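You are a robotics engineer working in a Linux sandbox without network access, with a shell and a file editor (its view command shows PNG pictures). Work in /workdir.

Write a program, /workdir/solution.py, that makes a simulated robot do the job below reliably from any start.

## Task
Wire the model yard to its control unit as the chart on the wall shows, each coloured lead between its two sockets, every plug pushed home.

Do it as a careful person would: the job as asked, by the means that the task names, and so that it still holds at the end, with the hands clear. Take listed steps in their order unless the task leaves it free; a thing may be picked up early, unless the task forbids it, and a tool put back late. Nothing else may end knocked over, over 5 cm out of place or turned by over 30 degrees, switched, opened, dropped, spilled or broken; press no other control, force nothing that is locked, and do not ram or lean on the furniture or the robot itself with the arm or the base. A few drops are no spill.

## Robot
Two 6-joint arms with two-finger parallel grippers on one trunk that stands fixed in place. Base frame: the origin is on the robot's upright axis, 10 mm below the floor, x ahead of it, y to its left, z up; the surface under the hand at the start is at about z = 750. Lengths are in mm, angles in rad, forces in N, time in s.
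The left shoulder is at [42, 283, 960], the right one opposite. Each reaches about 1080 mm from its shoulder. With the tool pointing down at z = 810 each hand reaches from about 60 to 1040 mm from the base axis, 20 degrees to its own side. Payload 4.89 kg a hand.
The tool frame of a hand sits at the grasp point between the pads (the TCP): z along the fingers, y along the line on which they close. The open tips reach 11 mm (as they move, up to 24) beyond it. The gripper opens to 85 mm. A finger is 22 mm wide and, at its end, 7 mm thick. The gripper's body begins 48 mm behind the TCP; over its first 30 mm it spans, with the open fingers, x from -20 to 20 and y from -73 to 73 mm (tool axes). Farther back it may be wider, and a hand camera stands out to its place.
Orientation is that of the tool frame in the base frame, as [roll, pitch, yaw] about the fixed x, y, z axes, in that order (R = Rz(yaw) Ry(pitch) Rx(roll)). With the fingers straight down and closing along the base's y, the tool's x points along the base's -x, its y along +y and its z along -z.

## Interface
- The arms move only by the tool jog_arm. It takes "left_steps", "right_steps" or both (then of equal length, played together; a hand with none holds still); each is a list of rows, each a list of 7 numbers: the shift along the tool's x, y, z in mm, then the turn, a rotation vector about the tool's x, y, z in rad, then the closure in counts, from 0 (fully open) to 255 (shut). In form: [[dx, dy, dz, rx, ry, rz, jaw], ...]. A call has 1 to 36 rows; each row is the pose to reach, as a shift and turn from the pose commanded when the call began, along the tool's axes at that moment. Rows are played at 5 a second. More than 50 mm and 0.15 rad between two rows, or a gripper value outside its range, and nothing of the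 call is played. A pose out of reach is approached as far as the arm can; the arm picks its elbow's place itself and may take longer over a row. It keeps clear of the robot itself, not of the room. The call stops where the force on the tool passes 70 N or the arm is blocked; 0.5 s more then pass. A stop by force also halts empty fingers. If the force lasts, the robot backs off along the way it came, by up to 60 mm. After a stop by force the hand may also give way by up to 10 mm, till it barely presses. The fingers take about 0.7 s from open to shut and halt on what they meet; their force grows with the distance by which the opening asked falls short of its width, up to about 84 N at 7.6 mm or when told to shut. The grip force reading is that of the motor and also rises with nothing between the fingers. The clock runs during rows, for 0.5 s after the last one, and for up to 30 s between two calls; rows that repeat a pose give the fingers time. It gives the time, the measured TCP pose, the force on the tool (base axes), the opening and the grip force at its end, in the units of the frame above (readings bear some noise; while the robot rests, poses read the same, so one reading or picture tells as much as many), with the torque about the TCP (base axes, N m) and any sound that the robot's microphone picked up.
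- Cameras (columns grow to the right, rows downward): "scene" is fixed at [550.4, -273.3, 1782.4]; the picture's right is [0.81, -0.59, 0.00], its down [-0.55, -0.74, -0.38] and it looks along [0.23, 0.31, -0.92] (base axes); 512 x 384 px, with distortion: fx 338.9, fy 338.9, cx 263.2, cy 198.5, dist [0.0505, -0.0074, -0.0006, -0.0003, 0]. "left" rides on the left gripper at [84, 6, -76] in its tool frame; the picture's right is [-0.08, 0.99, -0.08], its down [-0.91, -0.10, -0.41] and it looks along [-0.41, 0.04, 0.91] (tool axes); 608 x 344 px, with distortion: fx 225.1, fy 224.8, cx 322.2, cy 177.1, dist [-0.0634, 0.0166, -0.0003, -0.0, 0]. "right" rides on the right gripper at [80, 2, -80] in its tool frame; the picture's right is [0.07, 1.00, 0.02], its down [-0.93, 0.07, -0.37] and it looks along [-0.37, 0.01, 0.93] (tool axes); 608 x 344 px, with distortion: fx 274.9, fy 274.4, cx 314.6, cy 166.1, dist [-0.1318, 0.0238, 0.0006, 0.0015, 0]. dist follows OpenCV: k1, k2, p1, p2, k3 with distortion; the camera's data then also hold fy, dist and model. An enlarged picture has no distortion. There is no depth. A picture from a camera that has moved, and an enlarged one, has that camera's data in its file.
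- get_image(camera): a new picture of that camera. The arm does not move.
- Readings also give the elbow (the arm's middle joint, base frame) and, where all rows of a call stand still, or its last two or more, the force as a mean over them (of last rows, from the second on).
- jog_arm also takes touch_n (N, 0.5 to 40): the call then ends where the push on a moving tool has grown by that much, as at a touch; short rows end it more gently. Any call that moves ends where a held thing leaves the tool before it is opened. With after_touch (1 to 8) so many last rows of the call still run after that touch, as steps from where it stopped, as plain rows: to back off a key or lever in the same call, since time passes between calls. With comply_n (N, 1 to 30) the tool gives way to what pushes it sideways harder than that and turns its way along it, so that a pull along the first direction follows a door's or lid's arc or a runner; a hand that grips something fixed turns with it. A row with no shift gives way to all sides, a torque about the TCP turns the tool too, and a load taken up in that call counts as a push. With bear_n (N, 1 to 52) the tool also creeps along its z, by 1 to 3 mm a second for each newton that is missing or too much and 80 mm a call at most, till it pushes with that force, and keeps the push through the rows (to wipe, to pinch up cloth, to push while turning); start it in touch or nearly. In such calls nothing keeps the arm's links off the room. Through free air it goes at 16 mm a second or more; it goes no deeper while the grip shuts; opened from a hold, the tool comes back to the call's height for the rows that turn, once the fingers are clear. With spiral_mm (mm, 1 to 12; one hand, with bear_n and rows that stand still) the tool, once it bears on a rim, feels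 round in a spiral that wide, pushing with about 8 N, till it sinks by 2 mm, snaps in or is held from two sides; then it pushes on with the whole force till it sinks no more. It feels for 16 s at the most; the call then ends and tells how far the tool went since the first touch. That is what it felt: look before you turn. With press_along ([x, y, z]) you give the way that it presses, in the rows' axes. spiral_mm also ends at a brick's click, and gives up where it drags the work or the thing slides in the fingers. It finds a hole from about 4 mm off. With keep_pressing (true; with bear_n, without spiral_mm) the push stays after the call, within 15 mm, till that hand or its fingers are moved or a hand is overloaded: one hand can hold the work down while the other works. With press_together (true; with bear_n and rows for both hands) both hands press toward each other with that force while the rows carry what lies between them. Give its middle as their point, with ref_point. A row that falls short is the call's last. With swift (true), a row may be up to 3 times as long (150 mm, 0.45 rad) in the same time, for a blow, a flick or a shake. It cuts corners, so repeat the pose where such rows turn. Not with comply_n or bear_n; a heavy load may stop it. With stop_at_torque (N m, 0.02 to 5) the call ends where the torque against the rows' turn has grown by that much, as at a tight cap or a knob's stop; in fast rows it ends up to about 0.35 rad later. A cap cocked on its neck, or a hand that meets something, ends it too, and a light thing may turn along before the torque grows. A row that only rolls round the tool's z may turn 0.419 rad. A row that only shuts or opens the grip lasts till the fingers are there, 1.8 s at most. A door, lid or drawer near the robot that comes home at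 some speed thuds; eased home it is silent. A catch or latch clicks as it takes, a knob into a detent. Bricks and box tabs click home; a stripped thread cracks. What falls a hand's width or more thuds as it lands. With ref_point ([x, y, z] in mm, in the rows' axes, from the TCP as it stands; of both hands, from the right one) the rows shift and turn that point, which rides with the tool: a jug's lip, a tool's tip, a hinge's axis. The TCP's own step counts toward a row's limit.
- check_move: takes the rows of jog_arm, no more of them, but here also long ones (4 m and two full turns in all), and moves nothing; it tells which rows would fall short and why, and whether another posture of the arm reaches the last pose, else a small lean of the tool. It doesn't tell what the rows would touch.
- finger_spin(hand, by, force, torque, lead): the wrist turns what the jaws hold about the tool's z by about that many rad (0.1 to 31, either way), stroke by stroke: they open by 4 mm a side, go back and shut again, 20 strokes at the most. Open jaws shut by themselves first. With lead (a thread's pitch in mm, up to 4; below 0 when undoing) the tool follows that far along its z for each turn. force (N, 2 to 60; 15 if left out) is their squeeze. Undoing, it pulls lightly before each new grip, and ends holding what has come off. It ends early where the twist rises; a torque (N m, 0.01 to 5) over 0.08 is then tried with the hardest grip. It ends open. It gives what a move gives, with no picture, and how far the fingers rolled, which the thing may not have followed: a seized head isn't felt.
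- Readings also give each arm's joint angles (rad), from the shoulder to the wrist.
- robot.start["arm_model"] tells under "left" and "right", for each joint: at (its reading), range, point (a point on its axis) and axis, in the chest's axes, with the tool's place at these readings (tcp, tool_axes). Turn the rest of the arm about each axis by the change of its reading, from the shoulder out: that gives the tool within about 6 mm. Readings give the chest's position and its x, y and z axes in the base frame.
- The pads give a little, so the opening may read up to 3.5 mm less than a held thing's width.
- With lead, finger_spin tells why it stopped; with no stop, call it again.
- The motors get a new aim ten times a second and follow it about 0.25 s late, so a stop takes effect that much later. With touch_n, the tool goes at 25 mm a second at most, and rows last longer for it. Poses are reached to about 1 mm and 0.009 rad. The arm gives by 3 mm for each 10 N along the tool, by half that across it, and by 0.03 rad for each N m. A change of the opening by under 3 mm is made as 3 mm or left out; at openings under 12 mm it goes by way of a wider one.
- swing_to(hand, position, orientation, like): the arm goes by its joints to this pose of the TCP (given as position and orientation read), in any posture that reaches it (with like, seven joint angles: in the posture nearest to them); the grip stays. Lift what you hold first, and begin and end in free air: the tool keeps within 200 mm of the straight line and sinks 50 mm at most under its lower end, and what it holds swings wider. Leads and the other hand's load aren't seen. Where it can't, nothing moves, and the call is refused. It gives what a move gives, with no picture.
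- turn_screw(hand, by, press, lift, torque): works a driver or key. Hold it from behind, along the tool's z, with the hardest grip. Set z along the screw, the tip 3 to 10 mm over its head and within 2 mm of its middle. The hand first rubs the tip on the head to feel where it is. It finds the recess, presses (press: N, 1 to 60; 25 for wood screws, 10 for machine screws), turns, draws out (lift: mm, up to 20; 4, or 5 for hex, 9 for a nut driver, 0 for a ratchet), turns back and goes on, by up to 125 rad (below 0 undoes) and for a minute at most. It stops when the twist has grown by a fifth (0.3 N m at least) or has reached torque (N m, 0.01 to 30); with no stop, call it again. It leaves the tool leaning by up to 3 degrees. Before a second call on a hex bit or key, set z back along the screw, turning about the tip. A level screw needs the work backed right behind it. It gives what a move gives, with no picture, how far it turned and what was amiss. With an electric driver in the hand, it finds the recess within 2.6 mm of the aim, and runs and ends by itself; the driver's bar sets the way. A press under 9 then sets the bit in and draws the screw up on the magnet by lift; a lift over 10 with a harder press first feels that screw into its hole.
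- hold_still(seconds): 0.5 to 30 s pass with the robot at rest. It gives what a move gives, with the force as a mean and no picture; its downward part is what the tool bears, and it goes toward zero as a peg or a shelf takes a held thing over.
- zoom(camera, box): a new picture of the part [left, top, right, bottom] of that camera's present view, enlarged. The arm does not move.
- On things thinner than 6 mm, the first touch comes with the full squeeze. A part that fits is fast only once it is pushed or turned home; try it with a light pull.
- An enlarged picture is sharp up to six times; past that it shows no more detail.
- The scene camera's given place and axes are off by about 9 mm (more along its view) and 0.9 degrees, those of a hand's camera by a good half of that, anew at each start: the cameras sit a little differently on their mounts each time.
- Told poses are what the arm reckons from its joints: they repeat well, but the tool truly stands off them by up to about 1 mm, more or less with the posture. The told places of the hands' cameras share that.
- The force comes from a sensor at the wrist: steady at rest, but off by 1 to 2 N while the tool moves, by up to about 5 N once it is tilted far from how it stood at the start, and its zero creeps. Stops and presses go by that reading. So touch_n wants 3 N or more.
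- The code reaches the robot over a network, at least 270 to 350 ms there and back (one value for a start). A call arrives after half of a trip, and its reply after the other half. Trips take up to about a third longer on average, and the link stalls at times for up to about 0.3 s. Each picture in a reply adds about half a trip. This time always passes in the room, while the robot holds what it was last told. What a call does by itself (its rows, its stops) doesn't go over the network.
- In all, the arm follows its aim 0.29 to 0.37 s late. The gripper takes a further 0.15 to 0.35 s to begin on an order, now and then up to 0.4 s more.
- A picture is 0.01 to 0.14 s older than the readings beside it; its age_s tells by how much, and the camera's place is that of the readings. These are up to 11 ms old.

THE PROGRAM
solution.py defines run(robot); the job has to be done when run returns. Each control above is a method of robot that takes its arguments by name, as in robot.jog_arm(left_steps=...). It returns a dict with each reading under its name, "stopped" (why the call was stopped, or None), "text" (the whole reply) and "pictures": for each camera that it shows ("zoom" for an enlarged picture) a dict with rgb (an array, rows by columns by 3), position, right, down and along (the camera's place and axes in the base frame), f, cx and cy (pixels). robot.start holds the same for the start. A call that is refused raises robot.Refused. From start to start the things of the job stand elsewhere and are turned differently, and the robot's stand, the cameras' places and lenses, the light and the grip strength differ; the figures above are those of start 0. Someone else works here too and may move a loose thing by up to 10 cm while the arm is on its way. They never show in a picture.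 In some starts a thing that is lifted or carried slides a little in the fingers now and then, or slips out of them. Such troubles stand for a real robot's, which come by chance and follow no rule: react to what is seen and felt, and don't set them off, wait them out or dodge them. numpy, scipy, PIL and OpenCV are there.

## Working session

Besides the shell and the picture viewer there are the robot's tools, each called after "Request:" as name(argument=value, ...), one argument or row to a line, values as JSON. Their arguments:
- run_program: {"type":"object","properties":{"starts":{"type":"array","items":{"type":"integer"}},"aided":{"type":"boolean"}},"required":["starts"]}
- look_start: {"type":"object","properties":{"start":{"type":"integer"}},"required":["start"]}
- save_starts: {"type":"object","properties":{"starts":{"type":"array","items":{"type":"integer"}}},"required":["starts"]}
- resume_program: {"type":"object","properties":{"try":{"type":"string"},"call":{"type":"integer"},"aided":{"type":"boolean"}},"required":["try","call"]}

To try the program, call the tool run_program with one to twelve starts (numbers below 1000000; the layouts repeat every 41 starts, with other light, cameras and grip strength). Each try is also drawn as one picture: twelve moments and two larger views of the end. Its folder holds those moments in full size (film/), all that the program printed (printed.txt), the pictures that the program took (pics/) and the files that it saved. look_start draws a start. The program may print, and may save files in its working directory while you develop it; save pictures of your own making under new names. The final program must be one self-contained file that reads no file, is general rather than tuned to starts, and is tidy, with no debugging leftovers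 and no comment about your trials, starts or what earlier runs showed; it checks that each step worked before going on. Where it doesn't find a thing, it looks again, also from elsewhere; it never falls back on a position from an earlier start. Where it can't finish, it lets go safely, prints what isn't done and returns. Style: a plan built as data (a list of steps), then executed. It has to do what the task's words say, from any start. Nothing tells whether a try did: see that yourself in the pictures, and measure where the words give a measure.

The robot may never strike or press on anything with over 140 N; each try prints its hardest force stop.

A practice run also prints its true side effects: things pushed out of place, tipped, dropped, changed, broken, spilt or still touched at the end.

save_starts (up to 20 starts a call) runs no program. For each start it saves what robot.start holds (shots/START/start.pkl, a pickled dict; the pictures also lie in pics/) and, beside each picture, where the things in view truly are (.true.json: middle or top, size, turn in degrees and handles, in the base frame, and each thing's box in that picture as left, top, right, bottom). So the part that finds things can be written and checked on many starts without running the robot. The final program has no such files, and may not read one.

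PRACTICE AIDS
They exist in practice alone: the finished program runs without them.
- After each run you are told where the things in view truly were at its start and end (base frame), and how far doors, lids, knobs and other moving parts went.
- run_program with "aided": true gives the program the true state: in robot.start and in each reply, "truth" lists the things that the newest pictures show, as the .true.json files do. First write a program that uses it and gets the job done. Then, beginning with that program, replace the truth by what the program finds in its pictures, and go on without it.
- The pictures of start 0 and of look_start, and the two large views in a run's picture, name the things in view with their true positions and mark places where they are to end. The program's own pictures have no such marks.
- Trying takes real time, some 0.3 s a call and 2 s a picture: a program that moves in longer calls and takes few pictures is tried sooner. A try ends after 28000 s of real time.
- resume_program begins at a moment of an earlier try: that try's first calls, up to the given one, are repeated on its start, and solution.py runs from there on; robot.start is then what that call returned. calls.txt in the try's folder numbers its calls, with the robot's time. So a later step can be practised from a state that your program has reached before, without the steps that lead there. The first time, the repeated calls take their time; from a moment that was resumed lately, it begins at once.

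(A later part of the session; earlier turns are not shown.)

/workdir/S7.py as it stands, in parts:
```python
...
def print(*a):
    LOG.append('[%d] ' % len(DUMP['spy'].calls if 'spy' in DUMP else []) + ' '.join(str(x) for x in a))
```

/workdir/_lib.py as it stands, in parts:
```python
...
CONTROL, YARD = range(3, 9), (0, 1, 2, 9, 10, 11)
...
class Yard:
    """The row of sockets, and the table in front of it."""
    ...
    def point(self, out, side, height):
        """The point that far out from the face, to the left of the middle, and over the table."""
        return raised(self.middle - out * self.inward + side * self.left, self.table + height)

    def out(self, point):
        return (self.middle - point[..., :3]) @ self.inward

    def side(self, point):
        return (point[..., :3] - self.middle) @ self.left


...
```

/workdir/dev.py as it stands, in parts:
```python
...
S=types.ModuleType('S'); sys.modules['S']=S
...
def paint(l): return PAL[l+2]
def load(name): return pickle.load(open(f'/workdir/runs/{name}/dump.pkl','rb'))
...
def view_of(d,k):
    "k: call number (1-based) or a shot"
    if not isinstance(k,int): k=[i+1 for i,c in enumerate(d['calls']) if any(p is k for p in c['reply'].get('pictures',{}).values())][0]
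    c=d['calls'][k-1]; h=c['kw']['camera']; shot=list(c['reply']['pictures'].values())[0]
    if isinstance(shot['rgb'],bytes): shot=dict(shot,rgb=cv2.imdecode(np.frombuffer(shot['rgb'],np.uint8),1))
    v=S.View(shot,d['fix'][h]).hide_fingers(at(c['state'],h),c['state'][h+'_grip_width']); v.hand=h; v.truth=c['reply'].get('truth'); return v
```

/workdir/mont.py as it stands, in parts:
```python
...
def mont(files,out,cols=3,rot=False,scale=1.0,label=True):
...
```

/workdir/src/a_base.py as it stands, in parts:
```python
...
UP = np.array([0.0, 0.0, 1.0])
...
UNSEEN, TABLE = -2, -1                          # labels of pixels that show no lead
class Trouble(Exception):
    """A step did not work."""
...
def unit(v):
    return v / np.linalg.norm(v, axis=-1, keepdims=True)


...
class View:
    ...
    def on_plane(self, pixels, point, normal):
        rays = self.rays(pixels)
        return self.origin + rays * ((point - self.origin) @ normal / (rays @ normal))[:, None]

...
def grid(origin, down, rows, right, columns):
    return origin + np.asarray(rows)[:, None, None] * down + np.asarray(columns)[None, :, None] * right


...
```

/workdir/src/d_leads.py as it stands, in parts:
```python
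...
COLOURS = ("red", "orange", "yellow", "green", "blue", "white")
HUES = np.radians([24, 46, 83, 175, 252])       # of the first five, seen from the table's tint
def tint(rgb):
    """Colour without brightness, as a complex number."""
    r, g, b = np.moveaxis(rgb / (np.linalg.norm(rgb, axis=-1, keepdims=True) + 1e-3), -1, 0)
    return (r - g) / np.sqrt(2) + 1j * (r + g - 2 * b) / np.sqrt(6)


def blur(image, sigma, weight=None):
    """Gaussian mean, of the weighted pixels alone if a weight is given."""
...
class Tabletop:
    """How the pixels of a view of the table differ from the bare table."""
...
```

```bash
cd /workdir && cat src/d_leads.py t_lay.py mont.py; cat src/x_exp1.py
```

```text
# ---------------------------------------------------------------- colours

COLOURS = ("red", "orange", "yellow", "green", "blue", "white")
HUES = np.radians([24, 46, 83, 175, 252])       # of the first five, seen from the table's tint


def tint(rgb):
    """Colour without brightness, as a complex number."""
    r, g, b = np.moveaxis(rgb / (np.linalg.norm(rgb, axis=-1, keepdims=True) + 1e-3), -1, 0)
    return (r - g) / np.sqrt(2) + 1j * (r + g - 2 * b) / np.sqrt(6)


def blur(image, sigma, weight=None):
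    """Gaussian mean, of the weighted pixels alone if a weight is given."""
    if np.iscomplexobj(image):
        return blur(image.real, sigma, weight) + 1j * blur(image.imag, sigma, weight)
    if weight is not None:
        mean = (image * weight).sum() / (weight.sum() + 1e-6)
        return (blur(image * weight, sigma) + 1e-3 * mean) / (blur(weight, sigma) + 1e-3)
    return cv2.GaussianBlur(image.astype(np.float32), (0, 0), sigma)


class Tabletop:
    """How the pixels of a view of the table differ from the bare table."""

    def __init__(self, view, yard):
        self.view, rgb = view, blur(view.rgb, 0.7)
        pixels = np.indices(view.size).T
        ground = view.on_plane(pixels, yard.point(0, 0, 0), UP).reshape(*pixels.shape[:2], 3)
        self.seen = (yard.out(ground) > 5) & (yard.out(ground) < 560) & (np.abs(yard.side(ground)) < 580)
        self.seen &= (rgb.max(2) > 22) & ~view.hidden
        distances = np.linalg.norm(ground - view.origin, axis=2)
        self.per_mm = view.lens[0, 0] / np.median(distances[self.seen] if self.seen.any() else distances)
        tints = tint(rgb)
        sample = tints[self.seen] if self.seen.any() else tints
        self.shift = tints - complex(np.median(sample.real), np.median(sample.imag))
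        light = np.log(rgb + 4)
        bare = self.seen & ndimage.binary_erosion(np.abs(blur(self.shift, 1.0)) < 0.06, iterations=2, border_value=1)
        for _ in range(2):
            self.gain = light - np.dstack([blur(light[..., k], 9 * self.per_mm, bare) for k in range(3)])
            bare &= ~ndimage.binary_dilation(self.gain[..., 2] > 0.2, iterations=2)
        self.pale = blur(self.gain[..., 2] - self.gain[..., 0], 1.0)


class Palette:
    """The leads' colours as one camera sees them."""

    def __init__(self, tabletops):
        shifts = np.concatenate([top.shift[top.seen & (np.abs(top.shift) > 0.18)
                                           & (np.abs(top.shift) > 0.85 * ndimage.maximum_filter(np.abs(top.shift), 5))]
                                 for top in tabletops])
        self.hues, self.depths = HUES.copy(), np.full(len(HUES), 0.35)
        for _ in range(8):
            nearest = self.nearest(shifts)
            for k, hue in enumerate(HUES):
                own = shifts[nearest == k]
                if len(own) > 60:
                    self.hues[k] = hue + np.median(np.angle(own * np.exp(-1j * hue)))
                    self.depths[k] = np.median(np.abs(own))

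    def nearest(self, shifts):
        return np.cos(np.angle(shifts)[..., None] - self.hues).argmax(-1)

    def label(self, top):
        """Each pixel's colour number, TABLE or UNSEEN."""
        depth = np.abs(top.shift)
        nearest = self.nearest(top.shift)
        strong = depth > 0.45 * self.depths[nearest]
        warm = strong & (nearest < 2)
        core = self.nearest(blur(top.shift, 1.2 * top.per_mm, warm * depth ** 4 * 100))
        labels = np.where(strong, np.where(warm, core, nearest), TABLE)
        white = (top.pale > 0.04) & (top.gain[..., 2] + top.pale > 0.36) & (top.gain[..., 1] > -0.25)
        labels[white & ~ndimage.binary_dilation(strong, iterations=2)] = COLOURS.index("white")
        for k in range(len(COLOURS)):
            own = (labels == k) & top.seen
            width = max(2, int(round(1.6 * top.per_mm)))
            parts, _ = ndimage.label(ndimage.binary_opening(own, np.ones((width, width))), np.ones((3, 3)))
            labels[own & ((parts == 0) | (np.bincount(parts.ravel())[parts] < 45 * top.per_mm ** 2))] = TABLE
        labels[~top.seen] = UNSEEN
        return labels


# ---------------------------------------------------------------- plugs and cords

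BODY, GIRTH, PIN, SLEEVE, CORD = 26.0, 12.0, 9.5, 12.0, 4.0     # a lead's measures at scale 1


@dataclass
class Plug:
    middle: np.ndarray                          # of its body
    yaw: float
    pitch: float = 0.0
    roll: float = 0.0
    match: float = 0.0

    def outlines(self, view, scale, grow=0.0):
        """The convex outlines of the body and of the sleeve in a view."""
        signs = np.indices((2, 2, 2)).reshape(3, -1).T * 2 - 1
        half = np.array([BODY, GIRTH, GIRTH]) / 2 + grow
        body = np.vstack([signs * (half - inset) for inset in (*(1.2 - 1.2 * np.eye(3)), 0.8)])
        rim = np.array([[0, np.cos(a), np.sin(a)] for a in np.arange(12) * np.pi / 6])
        sleeve = np.vstack([rim * (4.3 + grow) - [BODY / 2, 0, 0], rim * (2.9 + grow) - [BODY / 2 + SLEEVE, 0, 0]])
        axes = turn(self.yaw, self.pitch, self.roll)
        return [cv2.convexHull(view.project(self.middle + scale * part @ axes.T).astype(np.float32))[:, 0]
                for part in (body, sleeve)]


def spot_plugs(own, unsure, scale):
    """Plugs in a map of one colour (1 mm cells, rows away from the yard): [(row, column, turn, match)]."""
    along, across = (a.ravel() for a in np.meshgrid(np.arange(-34, 22, 2.0), np.arange(-12, 13, 2.0)))
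    half = np.select([np.abs(along) < BODY / 2, along > 0, along > -BODY / 2 - SLEEVE], [GIRTH / 2, -9, 3.6], 2.0)
    inside = np.abs(across) < half - 0.5
    outside = (np.abs(across) > half + 3) & (np.abs(np.abs(along) - BODY / 2 - 1) > 2)
    weight = inside / inside.sum() - 1.3 * outside / outside.sum()
    yaws = np.arange(48) * np.pi / 24
    offsets = -scale * (along + 1j * across) * np.exp(1j * yaws)[:, None]
    image, dense = blur(own + 0.45 * unsure, 0.7), blur(own, 4.0)
    found = []
    for row, column in 2 * np.argwhere(dense[::2, ::2] > 0.55)[:600]:
        match = ndimage.map_coordinates(image, [row + offsets.real, column + offsets.imag], order=1) @ weight
        found.append((row, column, wrap(yaws[match.argmax()]), match.max()))
    return found


class Layout:
    """Where the leads lie on the table: the cords' points and the loose plugs, by colour."""

    def __init__(self, yard, labelled, seated):
        cells = grid(yard.point(0, 0, 4), -yard.inward, np.arange(540), -yard.left, np.arange(-560, 560))
        self.cells, self.free = cells, np.zeros(cells.shape[:2], bool)
        masks, found = np.zeros((len(COLOURS), *self.free.shape), bool), [[] for _ in COLOURS]
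        for view, labels in labelled:
            labels = labels.astype(np.int16)
            for plug in seated:
                cv2.fillConvexPoly(labels, plug.outlines(view, yard.scale, 1.5)[0].astype(np.int32), UNSEEN)
            flat = view.labels_at(cells, labels)
            self.free |= flat == TABLE
            for k in range(len(COLOURS)):
                own = flat == k
                masks[k] |= own
                if own.any():
                    found[k] += spot_plugs(own, ~own & (flat != TABLE), yard.scale)
        self.cords = {colour: cells[::2, ::2][mask[::2, ::2]] for colour, mask in zip(COLOURS, masks)}
        self.plugs = {colour: [] for colour in COLOURS}
        for plugs, spots in zip(self.plugs.values(), found):
            for row, column, yaw, match in sorted(spots, key=lambda spot: -spot[3]):
                middle = raised(cells[row, column], yard.table + yard.scale * GIRTH / 2)
                apart = all(np.any(np.abs((middle - plug.middle) @ turn(plug.yaw))[:2] > [24, 10]) for plug in plugs)
                if match > 0.3 and apart:
                    plugs.append(Plug(middle, yard.yaw + yaw, match=match))
from dev import *
ims=[]
for s in range(12):
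    d=load(f'007_start{s}'); y=S.Yard(d['sockets']); t0=time.time()
    tops=[S.Tabletop(view_of(d,shot),y) for h,shot in d['tiles']]
    pal={h:S.Palette([t for t in tops if t.view.hand==h]+[S.Tabletop(view_of(d,d['wall'][h]),y)]) for h in S.HANDS}
    lab=[(t.view,pal[t.view.hand].label(t)) for t in tops]; t1=time.time()
    L=S.Layout(y,lab,[])
    print(s,[np.degrees(p.hues).round() for p in pal.values()],'%.1f %.1f'%(t1-t0,time.time()-t1), ' | '.join(' '.join('%.2f'%p.match for p in L.plugs[c]) for c in S.COLOURS))
    for t in d['start']['truth']:
        if 'plug' in t['name']:
            ps=L.plugs[t['name'].split()[0]]; p=min(ps,key=lambda p:np.linalg.norm(p.middle-t['centre']))
            e=np.linalg.norm(p.middle-1.2*S.heading(p.yaw)-t['centre']); a=np.degrees(S.wrap(p.yaw-np.radians(t['yaw']+90)))
            if e>3.5 or abs(a)>8: print('    ',t['name'],e,a)
    ims+=[paint(lab[1][1])]
    if s in(0,5,10): ims+=[paint(lab[0][1])]
mont(ims,'view/m.png',4,rot=True,scale=0.75)
import sys, cv2, numpy as np
def mont(files,out,cols=3,rot=False,scale=1.0,label=True):
    ims=[cv2.imread(f) if isinstance(f,str) else f for f in files]
    if rot: ims=[i[::-1,::-1].copy() for i in ims]
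    if scale!=1: ims=[cv2.resize(i,None,fx=scale,fy=scale,interpolation=cv2.INTER_AREA if scale<1 else cv2.INTER_CUBIC) for i in ims]
    h=max(i.shape[0] for i in ims); w=max(i.shape[1] for i in ims)
    rows=(len(ims)+cols-1)//cols
    m=np.zeros((rows*h,cols*w,3),np.uint8)
    for k,i in enumerate(ims):
        y,x=(k//cols)*h,(k%cols)*w
        m[y:y+i.shape[0],x:x+i.shape[1]]=i
        if label and isinstance(files[k],str): cv2.putText(m,files[k].split('/')[-1][:-4],(x+3,y+14),0,0.5,(255,0,255),1)
    cv2.imwrite(out,m)
if __name__=='__main__':
    import argparse
    a=argparse.ArgumentParser(); a.add_argument('f',nargs='+'); a.add_argument('-c',type=int,default=3); a.add_argument('-r',action='store_true'); a.add_argument('-s',type=float,default=1); a.add_argument('-o',default='view/m.png')
    a=a.parse_args(); mont(a.f,a.o,a.c,a.r,a.s)


class Job:
    def __init__(self, robot):
        self.rig = Rig(robot)
        self.yard = None

    def find_yard(self):
        rig = self.rig
        for ahead, shift, pitch in ((560, -60, 0.55), (500, -60, 0.6), (620, -100, 0.55), (560, 20, 0.45)):
            rays, origins = [], []
            for hand, side in HANDS.items():
                rig.move(hand, pose([ahead, shift + 190 * side, 1040], 0, pitch), opening=SHUT)
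            for hand in HANDS:
                views = [View(rig.robot.zoom(camera=hand, box=[left, 90, left + 280, 250])["pictures"]["zoom"])
                         for left in (50, 280)]
                rays.append(number_rings(views))
                origins.append(views[0].origin)
            both = sorted(set(rays[0]) & set(rays[1]))
            if len(both) >= 4:
                step, middle = np.polyfit(ROW[both], [meet(origins, [r[k] for r in rays]) for k in both], 1)
                self.yard = Yard(middle + np.outer(ROW, step))
                if 0.8 < self.yard.scale < 1.2:
                    return
        raise Trouble("the row of sockets was not found")

    def park(self, hand):
        self.rig.move(hand, pose([430, 330 if hand == "left" else -330, 1040]))

    def calibrate(self):
        rig, yard, pictures = self.rig, self.yard, []
        for hand, side in HANDS.items():
            self.park(other(hand))
            for along, distance, yaw, pitch, roll in (
                    (3.5, 230, 0, 0.55, 0), (3.5, 230, -0.7, 0.25, 0), (3.0, 210, 0, 0.0, 0), (0.5, 230, 0.7, 0.25, 0),
                    (0, 230, 0, 0.55, 0), (-1.0, 210, 0, 0.0, 0), (-1.5, 230, -0.7, 0.25, 0)):
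                target = yard.middle + side * along * yard.pitch * yard.left
                rig.move(hand, rig.facing(hand, target, distance, yard.yaw + side * yaw, pitch, side * roll), opening=SHUT)
                view = rig.look(hand, yard.sockets[np.abs(ROW - side * along) <= 2.6], 16)
                sights = sight_sockets(view, yard.sockets, 22)
                if sights:
                    pictures.append((hand, view.shot, sights))
        sockets, fix, miss = adjust(yard.sockets, pictures)
        DUMP['cal'] = (yard.sockets, pictures)
        print('cal', [len(p[2]) for p in pictures], miss, fix, sockets - yard.sockets)
        rig.fix.update(fix)
        self.yard = Yard(sockets)
        DUMP['fix'] = fix; DUMP['sockets'] = sockets


def main(robot):
    job = Job(robot); rig = job.rig
    job.find_yard(); job.calibrate(); yard = job.yard
    print(yard.out(yard.sockets), yard.side(yard.sockets), yard.sockets[:, 2], yard.pitch)
    truth = [t for t in robot.start['truth'] if t['name'] == 'orange plug']
    def say(tag, h='right'):
        r = rig.reading; a = rig.at(h)
        print(tag, 'out %.1f side %.1f z %.1f' % (yard.out(a), yard.side(a), a[2]), a[3:], 'F', rig.force(h), r[h + '_moment'], 'w', rig.width(h), r['stopped'],
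              [l for l in r['text'].split('\n') if not l.startswith(('left', 'right', 'chest', 'time'))])
    h = 'right'
    spot = pose(yard.point(60, -250, 60), yard.yaw)
    rig.move(h, raised(spot, yard.table + 150), spot, opening=SHUT); say('above')
    rig.move(h, raised(spot, yard.table + 30)); say('above')
    rig.move(h, raised(spot, yard.table + 10), step=1.0, touch_n=4); say('touch')
    rig.reading = robot.hold_still(seconds=0.5); say('still')
    ztouch = rig.at(h)[2] + 0.3 * rig.force(h)[2]
    print('ztouch', ztouch, 'table guess', yard.table, truth[0]['foot_top_z'])
    rig.move(h, spot)
    for t, k in zip(truth, (8, 11)):
        yaw = np.radians(t['yaw'] + 90); c = np.array(t['centre'])
        g = pose(c - 1.5 * heading(yaw), yaw); g[2] = ztouch + 1.0
        rig.move(h, raised(rig.at(h), g[2] + 90), raised(g, g[2] + 90), raised(g, g[2] + 30), opening=26); say('hover')
        rig.look(h); rig.look(h, [c - 30 * heading(yaw), c + 30 * heading(yaw)])
        rig.move(h, g, step=4, touch_n=5); say('down')
        rig.look(h, [c - 30 * heading(yaw), c + 30 * heading(yaw)])
        rig.grip(h, SHUT); say('grip')
        gz = rig.at(h)[2] - t['centre'][2]
        rig.look(h, [c - 30 * heading(yaw), c + 30 * heading(yaw)])
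        s = yard.sockets[k]
        pre = pose(s - 32 * yard.inward + gz * UP, yard.yaw)
        rig.move(h, raised(g, pre[2] + 10), pre - pose(25 * yard.inward), pre, step=20); say('pre')
        rig.move(h, pre); say('pre')
        rig.look(h); rig.look(h, [s - 50 * yard.inward, s + 10 * UP])
        f = rig.facing('left', s - 20 * yard.inward, 380, yard.yaw - 1.0, 0.6)
        rig.move('left', f); rig.look('left', [s - 50 * yard.inward, s + 10 * UP])
        for d in (26, 24, 22, 20, 18, 16, 14, 12, 10, 8):
            stop = rig.robot.jog_arm(right_steps=[[-2.0 if d < 26 else -6.0, 0, 0, 0, 0, 0, 255]] * 3)
            rig.reading = stop; say('push %d' % d)
            if np.linalg.norm(rig.force(h)) > 35: break
        rig.look(h, [s - 50 * yard.inward, s + 10 * UP]); rig.look('left', [s - 50 * yard.inward, s + 10 * UP])
        f = -rig.force(h) @ yard.inward
        rig.reading = rig.robot.jog_arm(right_steps=[[f * 0.13, 0, 0, 0, 0, 0, 255]] * 3); say('relax')
        rig.grip(h, 24); say('open')
        rig.look(h, [s - 50 * yard.inward, s + 10 * UP])
        rig.move(h, raised(rig.at(h), pre[2] + 60)); say('up')
        rig.look(h, [s - 50 * yard.inward, s + 10 * UP]); rig.look('left', [s - 50 * yard.inward, s + 10 * UP])
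        truth = [t for t in robot.get_image(camera='left')['truth'] if t['name'] == 'orange plug']; print(truth)
        break
```

```bash
cd /workdir && cat > t_v.py <<'E'
from dev import *
ims=[]
for s in (1,4,8):
    d=load(f'007_start{s}')
    for h,shot in d['tiles'][:2]: ims.append(shot['rgb'][...,::-1])
print([i.shape for i in ims])
mont(ims,'view/m.png',2,rot=True,scale=1.0)
E
python t_v.py; ls runs/007_start1 runs/007_start1/film | head -40; python - <<'E'
import pickle
d=pickle.load(open('/workdir/runs/007_start1/dump.pkl','rb'))
for t in d['start']['truth']: print({k:(v if k!='corners' else len(v)) for k,v in t.items()})
E
```

```text
[(346, 608, 3), (346, 608, 3), (346, 608, 3), (346, 608, 3), (346, 608, 3), (346, 608, 3)]
runs/007_start1:
calls.txt
dump.pkl
film
film.png
log.txt
pics
printed.txt
solution.py

runs/007_start1/film:
00_0s.png
01_7s.png
02_12s.png
03_24s.png
04_30s.png
05_36s.png
06_42s.png
07_48s.png
08_54s.png
09_68s.png
10_76s.png
11_77s.png
{'name': 'green lead', 'centre': [472.0, 231.0, 749.0], 'corners': 4, 'top_z': 752.0}
{'name': 'green plug', 'centre': [584.0, 218.0, 752.0], 'size': [11.0, 11.0, 45.0], 'yaw': -111.0, 'tilt': 90, 'foot_top_z': [747.0, 758.0]}
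{'name': 'green plug', 'centre': [564.0, 166.0, 752.0], 'size': [11.0, 11.0, 45.0], 'yaw': -111.0, 'tilt': 90, 'foot_top_z': [747.0, 758.0]}
{'name': 'red lead', 'centre': [629.0, 226.0, 752.0], 'corners': 4, 'top_z': 760.0}
{'name': 'red plug', 'centre': [736.0, 193.0, 752.0], 'size': [11.0, 11.0, 45.0], 'yaw': -122.0, 'tilt': 90, 'foot_top_z': [747.0, 758.0]}
{'name': 'red plug', 'centre': [706.0, 146.0, 752.0], 'size': [11.0, 11.0, 45.0], 'yaw': -122.0, 'tilt': 90, 'foot_top_z': [747.0, 758.0]}
{'name': 'yellow lead', 'centre': [553.0, 48.0, 749.0], 'corners': 4, 'top_z': 752.0}
{'name': 'yellow plug', 'centre': [664.0, 59.0, 752.0], 'size': [11.0, 11.0, 45.0], 'yaw': -97.0, 'tilt': 90, 'foot_top_z': [747.0, 758.0]}
{'name': 'yellow plug', 'centre': [658.0, 3.0, 752.0], 'size': [11.0, 11.0, 45.0], 'yaw': -98.0, 'tilt': 90, 'foot_top_z': [747.0, 758.0]}
{'name': 'blue lead', 'centre': [552.0, -38.0, 749.0], 'corners': 4, 'top_z': 752.0}
{'name': 'blue plug', 'centre': [666.0, -44.0, 752.0], 'size': [11.0, 11.0, 45.0], 'yaw': -109.0, 'tilt': 90, 'foot_top_z': [747.0, 758.0]}
{'name': 'blue plug', 'centre': [647.0, -97.0, 752.0], 'size': [11.0, 11.0, 45.0], 'yaw': -109.0, 'tilt': 90, 'foot_top_z': [747.0, 758.0]}
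{'name': 'orange lead', 'centre': [489.0, -222.0, 749.0], 'corners': 4, 'top_z': 752.0}
{'name': 'orange plug', 'centre': [585.0, -165.0, 752.0], 'size': [11.0, 11.0, 45.0], 'yaw': -74.0, 'tilt': 90, 'foot_top_z': [747.0, 758.0]}
{'name': 'orange plug', 'centre': [601.0, -219.0, 752.0], 'size': [11.0, 11.0, 45.0], 'yaw': -74.0, 'tilt': 90, 'foot_top_z': [747.0, 758.0]}
{'name': 'white lead', 'centre': [579.0, -353.0, 749.0], 'corners': 4, 'top_z': 752.0}
```

View /workdir/view/m.png

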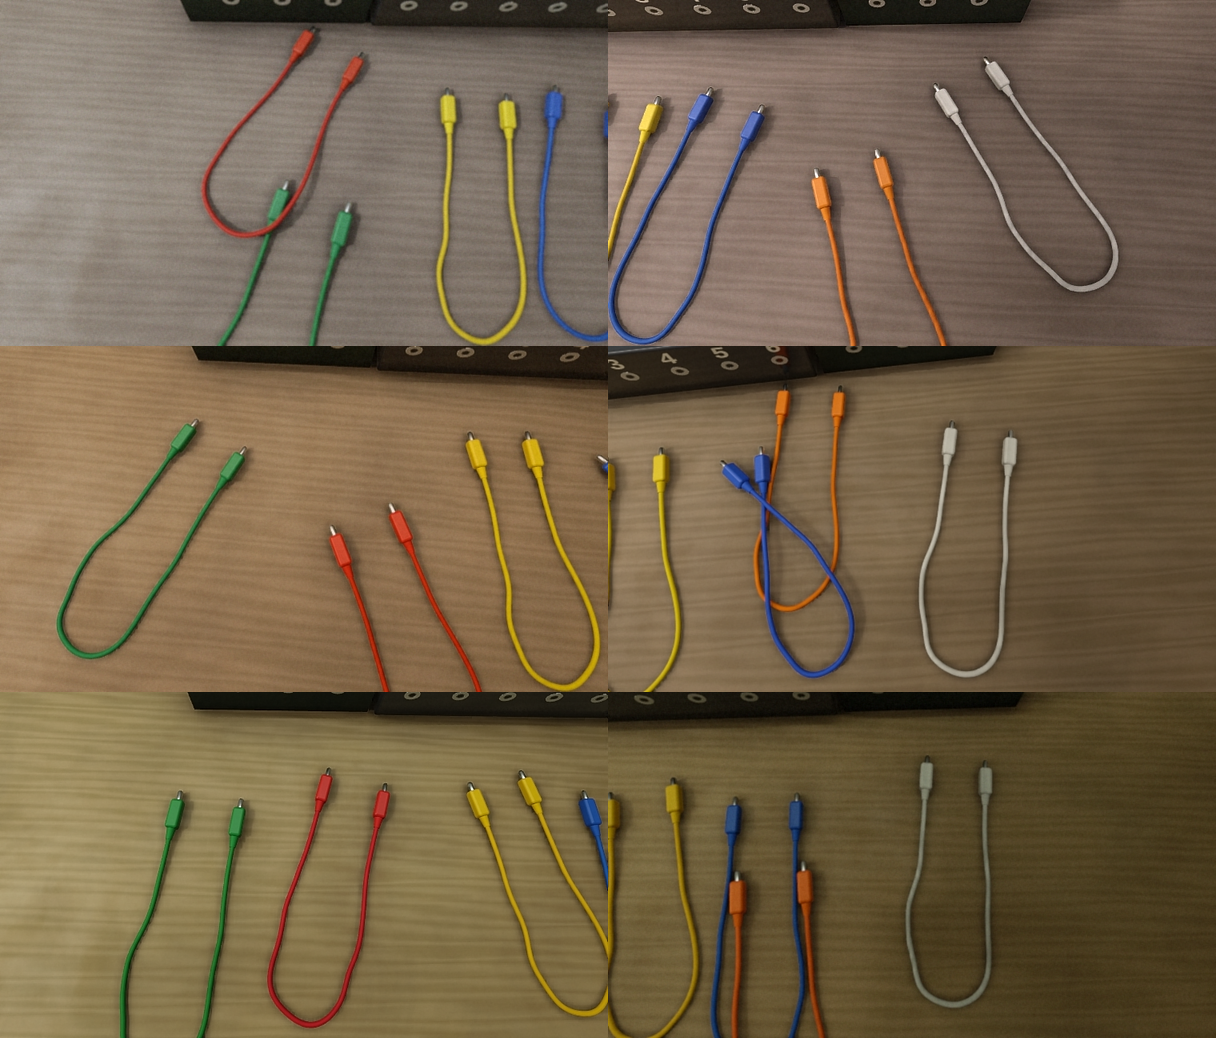

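```bash
cd /workdir && python - <<'E'
s=open('src/d_leads.py').read()
a=s.index('class Tabletop'); b=s.index('# ---------------------------------------------------------------- plugs and cords')
new='''class Tabletop:
    """A view of the table, with the colour that the bare table has at each pixel."""

    def __init__(self, view, yard):
        self.view, self.rgb = view, blur(view.rgb, 0.7) + 4
        pixels = np.indices(view.size).T
        ground = view.on_plane(pixels, yard.point(0, 0, 0), UP).reshape(*pixels.shape[:2], 3)
        self.seen = (yard.out(ground) > 8) & (yard.out(ground) < 550) & (np.abs(yard.side(ground)) < 560)
        self.seen &= (self.rgb.max(2) > 24) & ~view.hidden
        sample = self.seen if self.seen.any() else ~self.seen
        self.per_mm = view.lens[0, 0] / np.median(np.linalg.norm(ground - view.origin, axis=2)[sample])
        tints = tint(self.rgb)
        self.shift = tints - complex(np.median(tints[sample].real), np.median(tints[sample].imag))
        rim = int(1.5 * self.per_mm) + 1
        bare = self.seen & ~ndimage.binary_dilation(np.abs(blur(self.shift, self.per_mm)) > 0.06, iterations=rim)
        for _ in range(2):
            self.table = np.dstack([blur(self.rgb[..., k], 9 * self.per_mm, bare) for k in range(3)]) + 1e-3
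            bare &= ~ndimage.binary_dilation(blur(self.rgb / self.table, 1.0)[..., 2] > 1.22, iterations=rim)


def ridge(image, width):
    return image > 0.85 * ndimage.maximum_filter(image, int(width) | 1)


class Palette:
    """The colours of the table and of the leads, learnt from one camera's views of all leads."""

    def __init__(self, tops):
        self.table = np.median(np.concatenate([top.table[top.seen] for top in tops]), 0)
        gains, shifts = [], []
        for top in tops:
            gain = top.rgb / top.table
            core = top.seen & ridge(np.linalg.norm((gain - 1) * self.table, axis=2), 7 * top.per_mm)
            gains.append(gain[core])
            shifts.append(top.shift[core])
        gains, shifts = np.concatenate(gains), np.concatenate(shifts)
        white = (gains[:, 2] > 1.3) & (gains[:, 0] > 0.8)
        vivid = ~white & (np.abs(shifts) > 0.17)
        hues = HUES.copy()
        warm = vivid & (np.abs(np.angle(shifts) - HUES[:2].mean()) < 0.5)
        hues[:2] = np.percentile(np.angle(shifts[warm]), [15, 85]) if warm.any() else HUES[:2]
        for _ in range(6):
            nearest = np.cos(np.angle(shifts)[:, None] - hues).argmax(1)
            groups = [vivid & (nearest == k) for k in range(len(HUES))]
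            hues = np.array([np.angle(shifts[own].sum() + np.exp(1j * hue)) for own, hue in zip(groups, HUES)])
        self.leads = []; self.hues = hues; self.counts = [g.sum() for g in (*groups, white)]
        for colour, own in zip(COLOURS, (*groups, white)):
            if own.sum() < 20:
                raise Trouble(f"the {colour} lead was not seen")
            strength = gains[own, 2] if colour == "white" else np.abs(shifts[own])
            self.leads.append(self.table * np.median(gains[own][strength >= np.median(strength)], 0))

    def label(self, top):
        """Each pixel's colour number (or TABLE, or UNSEEN), by unmixing it into table and lead."""
        flat = top.rgb / top.table * self.table
        pull = 0.16 * np.linalg.norm(self.table)
        pixels = np.dstack([flat, np.full(flat.shape[:2], pull)])
        shares, misses = [], []
        for lead in self.leads:
            mix = np.array([[*self.table, pull], [*lead, pull]])
            parts = pixels @ np.linalg.pinv(mix)
            shares.append(parts[..., 1] / np.maximum(parts.sum(2), 0.5))
            misses.append(np.linalg.norm(pixels - parts @ mix, axis=2) + 1e3 * (shares[-1] < 0.1))
        nearest = np.argmin(misses, 0)
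        share = np.take_along_axis(np.array(shares), nearest[None], 0)[0]
        self.share = share
        sure = np.clip(share, 0, 1) ** 4
        votes = [blur((nearest == k) * sure, 1.2 * top.per_mm) for k in range(len(COLOURS))]
        labels = np.where(share > 0.48, np.argmax(votes, 0), TABLE)
        for k in range(len(COLOURS)):
            own = (labels == k) & top.seen
            width = max(2, int(round(1.5 * top.per_mm)))
            parts, _ = ndimage.label(ndimage.binary_opening(own, np.ones((width, width))), np.ones((3, 3)))
            labels[own & ((parts == 0) | (np.bincount(parts.ravel())[parts] < 30 * top.per_mm ** 2))] = TABLE
        labels[~top.seen] = UNSEEN
        return labels


'''
open('src/d_leads.py','w').write(s[:a]+new+s[b:])
E
cat > t_lay.py <<'E'
from dev import *
ims=[]
for s in range(12):
    d=load(f'007_start{s}'); y=S.Yard(d['sockets']); t0=time.time()
    tops=[S.Tabletop(view_of(d,shot),y) for h,shot in d['tiles']]
    for h in S.HANDS:
        own=[t for t in tops if t.view.hand==h]
        try: p=S.Palette(own+[S.Tabletop(view_of(d,d['wall'][h]),y)])
        except S.Trouble as e: print(s,h,e); ims.append(np.zeros((346,608,3),np.uint8)); continue
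        print(s,h,np.degrees(p.hues).round(),p.table.round(),np.array(p.leads)[[0,1,5]].round().ravel(),np.array(p.counts))
        ims.append(paint(p.label(own[0])))
mont(ims,'view/m.png',4,rot=True,scale=0.7)
E
time python t_lay.py
```

```text
0 left [  30.   50.   84.  177. -105.] [115. 111.  95.] [153.  42.  27. 134.  78.  34. 186. 191. 196.] [3647  798 2933 1997 2373  246]
0 right [  28.   49.   81.  166. -103.] [97. 92. 77.] [ 83.  36.  27. 147.  76.  21. 164. 171. 180.] [ 542 3232 2810   40 3014 2363]
1 left [  31.   52.   88.  176. -111.] [140. 129. 117.] [176.  67.  55. 238. 144.  63. 253. 259. 252.] [2376  489 2381 1721 2149  283]
1 right [  33.   56.   83.  169. -109.] [131. 108.  99.] [ 84.  21.  13. 204. 107.  43. 253. 237. 232.] [ 368 2598 1012  166 2503 2243]
2 left [  30.   48.   87.  170. -113.] [189. 157. 146.] [196.  58.  48. 179.  86.  41. 282. 277. 283.] [2864  546 1790 1904 1210   55]
2 right [  34.   55.   79.  161. -112.] [155. 124. 115.] [109.  37.  25. 194.  97.  31. 218. 205. 202.] [ 695 3549  673   95 2190 1821]
3 left [  25.   47.   82.  173. -106.] [122. 122.  93.] [158.  57.  42. 173. 105.  38. 214. 232. 211.] [2554  744 2321 2014 1722  300]
3 right [  24.   44.   73.  163. -107.] [114. 105.  77.] [100.  44.  30. 180.  97.  37. 215. 216. 193.] [ 279 2904  597   93 1808 2384]
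4 left [  28.   33.   91. -178. -108.] [143. 113.  82.] [187.  52.  22. 179.  49.  19. 246. 228. 214.] [1765 2227 2505 1808  597   34]
4 right [  30.   53.   89.  168. -107.] [116.  96.  72.] [101.  42.  28. 169.  89.  19. 199. 194. 182.] [ 388 1688 2109   44 3207 2183]
5 left [  28.   50.   84.  178. -108.] [178. 156. 124.] [166.  55.  37. 216. 106.  38. 232. 220. 214.] [1678  576 2659 1904 1454  344]
5 right [  27.   49.   81.  162. -107.] [168. 150. 116.] [103.  40.  26. 210. 113.  35. 267. 258. 251.] [ 485 3085 1055  202 2475 1672]
6 left [  19.   44.   78.  169. -110.] [157. 149. 114.] [135.  44.  40. 224. 125.  54. 238. 243. 232.] [1943 1357 2514 1369 1710  248]
6 right [  30.   42.   72.  163. -108.] [138. 133. 102.] [103.  49.  29. 118.  58.  22. 224. 233. 230.] [ 714 1904 1480   73 1563 2215]
7 left the white lead was not seen
7 right the green lead was not seen
8 left [  15.   47.   83.  175. -108.] [136. 118.  79.] [150.  33.  32. 168.  93.  34. 181. 179. 156.] [3019  663 2035 2213 1080  245]
8 right [  21.   34.   82.  167. -110.] [98. 81. 48.] [ 64.  26.  14. 137.  60.  17. 151. 151. 135.] [ 490 3096 1652  174 3343 1843]
9 left [  21.   44.   80.  171. -111.] [140. 129. 107.] [176.  55.  54. 179.  93.  46. 248. 250. 247.] [2523  538 2307 3249 2566  215]
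9 right [  33.   46.   76.  172. -111.] [122. 106.  84.] [112.  45.  31. 194.  92.  36. 238. 229. 213.] [ 750 1634  956  345 2100 1897]
10 left the white lead was not seen
10 right [  29.   51.   88.  176. -109.] [130. 103.  80.] [ 93.  41.  28. 173.  84.  21. 238. 229. 218.] [ 523 3817  920  110 3708 2048]
11 left the white lead was not seen
11 right [  24.   46.   79.  169. -107.] [152. 138. 103.] [127.  53.  39. 178.  97.  38. 234. 230. 213.] [ 392 2396 1548  108 2964 1749]
real	0m13.415s
user	0m20.191s
sys	0m0.468s
```

View /workdir/view/m.png

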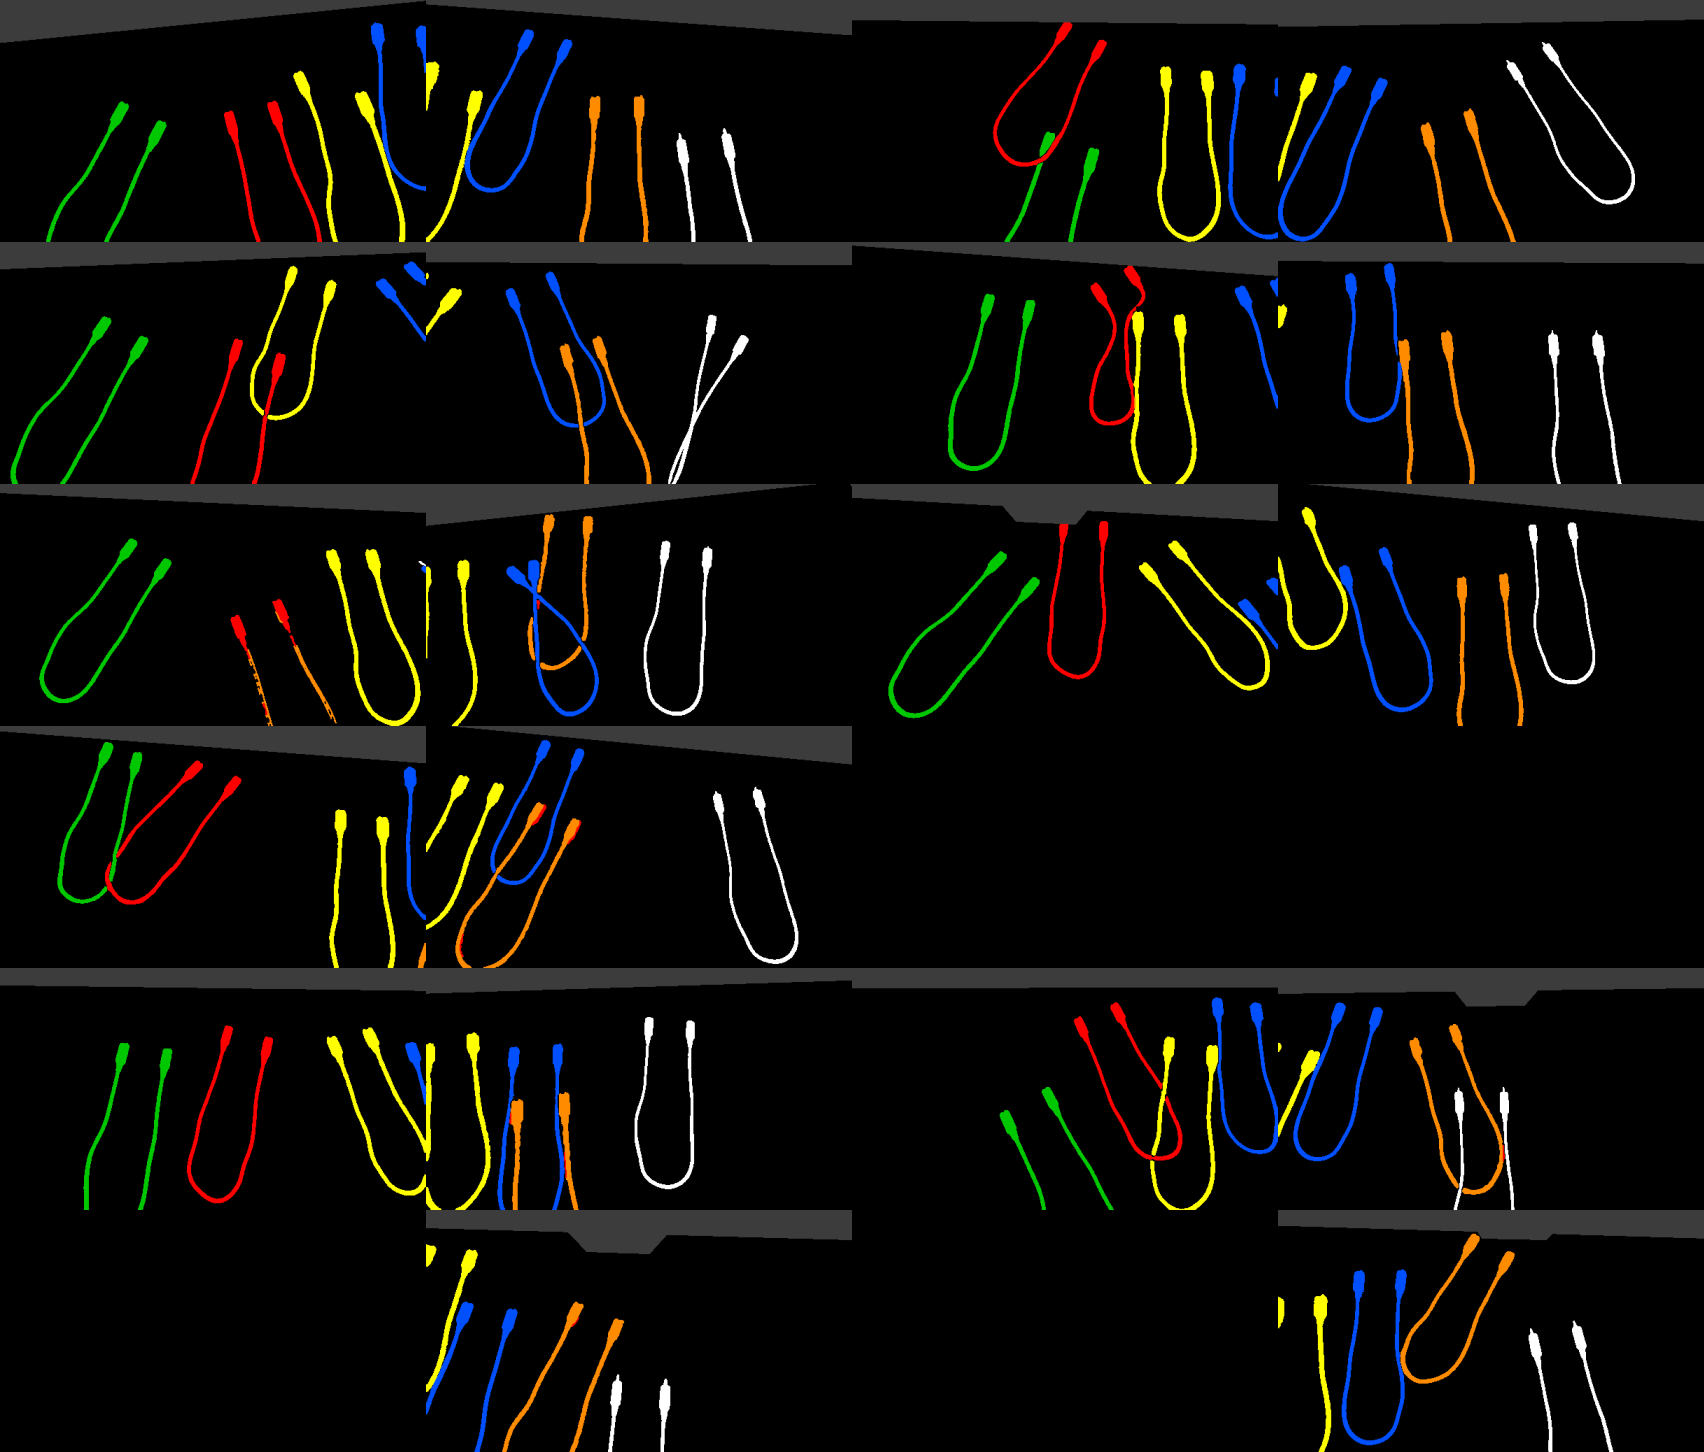

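```bash
cd /workdir && cat > t_v.py <<'E'
from dev import *
ims=[]
for s in (4,8):
    d=load(f'007_start{s}')
    ims.append(d['chart'][1]['rgb'][...,::-1])
d=load(f'007_start{8}')
for h,ks,shot in d['labels']: ims.append(shot['rgb'][...,::-1]); print(h,ks)
mont(ims,'view/m.png',2,rot=True,scale=1.0)
E
python t_v.py
```

```text
left [0 1 2]
left [3 4 5]
right [ 9 10 11]
right [6 7 8]
```

View /workdir/view/m.png

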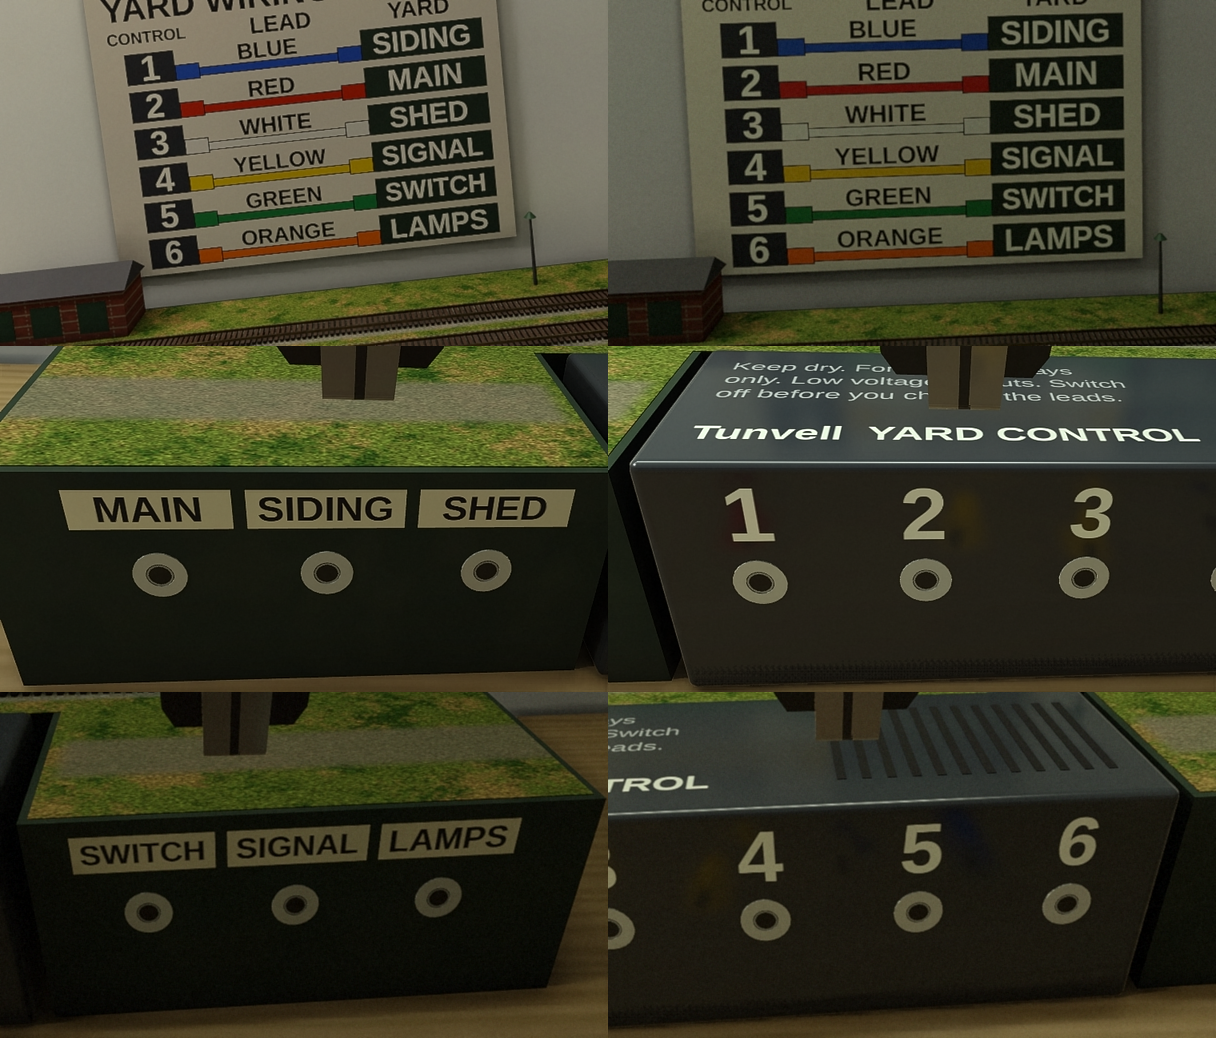

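```bash
cd /workdir && cat > src/e_chart.py <<'E'


# ---------------------------------------------------------------- the chart

INKS = np.array([[0.85, 0.16, 0.14], [0.98, 0.48, 0.1], [0.98, 0.82, 0.12],
                 [0.12, 0.55, 0.25], [0.14, 0.33, 0.85], [1.0, 1.0, 1.0]])      # as COLOURS, on white paper


def lettering(grey, ink):
    """The inked part of a picture, in a form that can be compared by a dot product."""
    if not ink.any():
        raise Trouble("a label could not be read")
    patch = cv2.resize(grey[ndimage.find_objects(ink.astype(int))[0]], (72, 20), interpolation=cv2.INTER_AREA)
    patch = blur(patch, 1.0).ravel()
    return unit(patch - patch.mean())


def read_label(view, yard, socket):
    """The name or digit over a socket."""
    cells = grid(yard.sockets[socket], yard.scale * UP, np.arange(38, 9, -0.2),
                 yard.scale * yard.left, np.arange(25, -25, -0.2))
    grey = blur(view.sample(cells).mean(2), 0.8)
    if socket in CONTROL:
        grey = grey[:, 70:180]
    level = np.percentile(grey, [10, 93]).mean()
    parts, count = ndimage.label(grey > level)
    light = parts == 1 + np.argmax(np.bincount(parts.ravel(), minlength=count + 2)[1:])
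    if socket in CONTROL:
        return lettering(grey, light)
    plate = ndimage.binary_erosion(ndimage.binary_fill_holes(light), iterations=3)
    return lettering(-grey, plate & (grey < level))


def chart_rows(view, yard):
    """[(colour of the line, digit, name)] for the rows of the chart."""
    cells = grid(yard.point(-270, 0, 0), UP, np.arange(430, 40, -0.5), yard.left, np.arange(330, -330, -0.5))
    rgb = view.sample(cells)
    grey = blur(rgb.mean(2), 0.8)
    paper = cv2.morphologyEx(blur(rgb, 2.0), cv2.MORPH_CLOSE, np.ones((91, 91))) + 1
    dark = (blur(rgb, 1.5) / paper).max(2) < 0.45
    blocks = cv2.morphologyEx(ndimage.binary_fill_holes(dark).astype(np.uint8), cv2.MORPH_OPEN, np.ones((41, 41)))
    parts, _ = ndimage.label(blocks)
    boxes = [(np.array([rows.start + rows.stop, columns.start + columns.stop]) // 2, (rows, columns))
             for rows, columns in ndimage.find_objects(parts)
             if rows.stop - rows.start < 85 and blocks[rows, columns].mean() > 0.85]
    found = []
    for (left, digit), (right, name) in permutations(boxes, 2):
        if abs(left[0] - right[0]) < 22 and 400 < right[1] - left[1] < 700 and grey[name].size > 2 * grey[digit].size:
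            line = tuple(np.linspace(left, right, 100)[22:62].round().astype(int).T)
            texts = [grey[box][5:-5, 5:-5] for box in (digit, name)]
            found.append((np.median(rgb[line], 0) / np.median(paper[line], 0),
                          *(lettering(text, text > np.percentile(text, [10, 97]).mean()) for text in texts)))
    return found


def read_chart(view, yard, labels):
    """{colour: its two sockets}."""
    rows = chart_rows(view, yard)
    if len(rows) != len(COLOURS):
        raise Trouble("the chart's rows were not found")
    lines, digits, names = map(np.array, zip(*rows))
    likeness = (1 - np.abs(tint(lines)[:, None] - tint(INKS)),
                digits @ np.array([labels[k] for k in CONTROL]).T, names @ np.array([labels[k] for k in YARD]).T)
    choices = [linear_sum_assignment(-like)[1] for like in likeness]
    global LIKE; LIKE = likeness, choices, lines
    if min(like[range(len(rows)), choice].min() for like, choice in zip(likeness, choices)) < 0.6:
        raise Trouble("the chart could not be read")
    return {COLOURS[colour]: tuple(sorted((CONTROL[digit], YARD[name]))) for colour, digit, name in zip(*choices)}
E
cat > t_chart.py <<'E'
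from dev import *
for s in range(12):
    d=load(f'007_start{s}'); y=S.Yard(d['sockets']); t0=time.time()
    try:
        labels={k:S.read_label(view_of(d,shot),y,k) for h,ks,shot in d['labels'] for k in ks}
        v=view_of(d,d['chart'][1])
        print(s,len(S.chart_rows(v,y)),end=' ')
        w=S.read_chart(v,y,labels)
        like,ch,lines=S.LIKE
        print(list(w.items()),[('%.2f %.2f'%(l[range(6),c].min(),np.sort(l,1)[:,-2].max())) for l,c in zip(like,ch)],'%.1f'%(time.time()-t0))
    except S.Trouble as e: print(s,e)
print(lines)
E
python t_chart.py
```

```text
0 6 0 the chart could not be read
1 0 1 the chart's rows were not found
2 0 2 the chart's rows were not found
3 0 3 the chart's rows were not found
4 6 4 the chart could not be read
5 6 5 the chart could not be read
6 6 6 the chart could not be read
7 0 7 the chart's rows were not found
8 6 8 the chart could not be read
9 6 9 the chart could not be read
10 a label could not be read
11 6 11 the chart could not be readTraceback (most recent call last):
  File "/workdir/t_chart.py", line 12, in <module>
    print(lines)
          ^^^^^
NameError: name 'lines' is not defined
```

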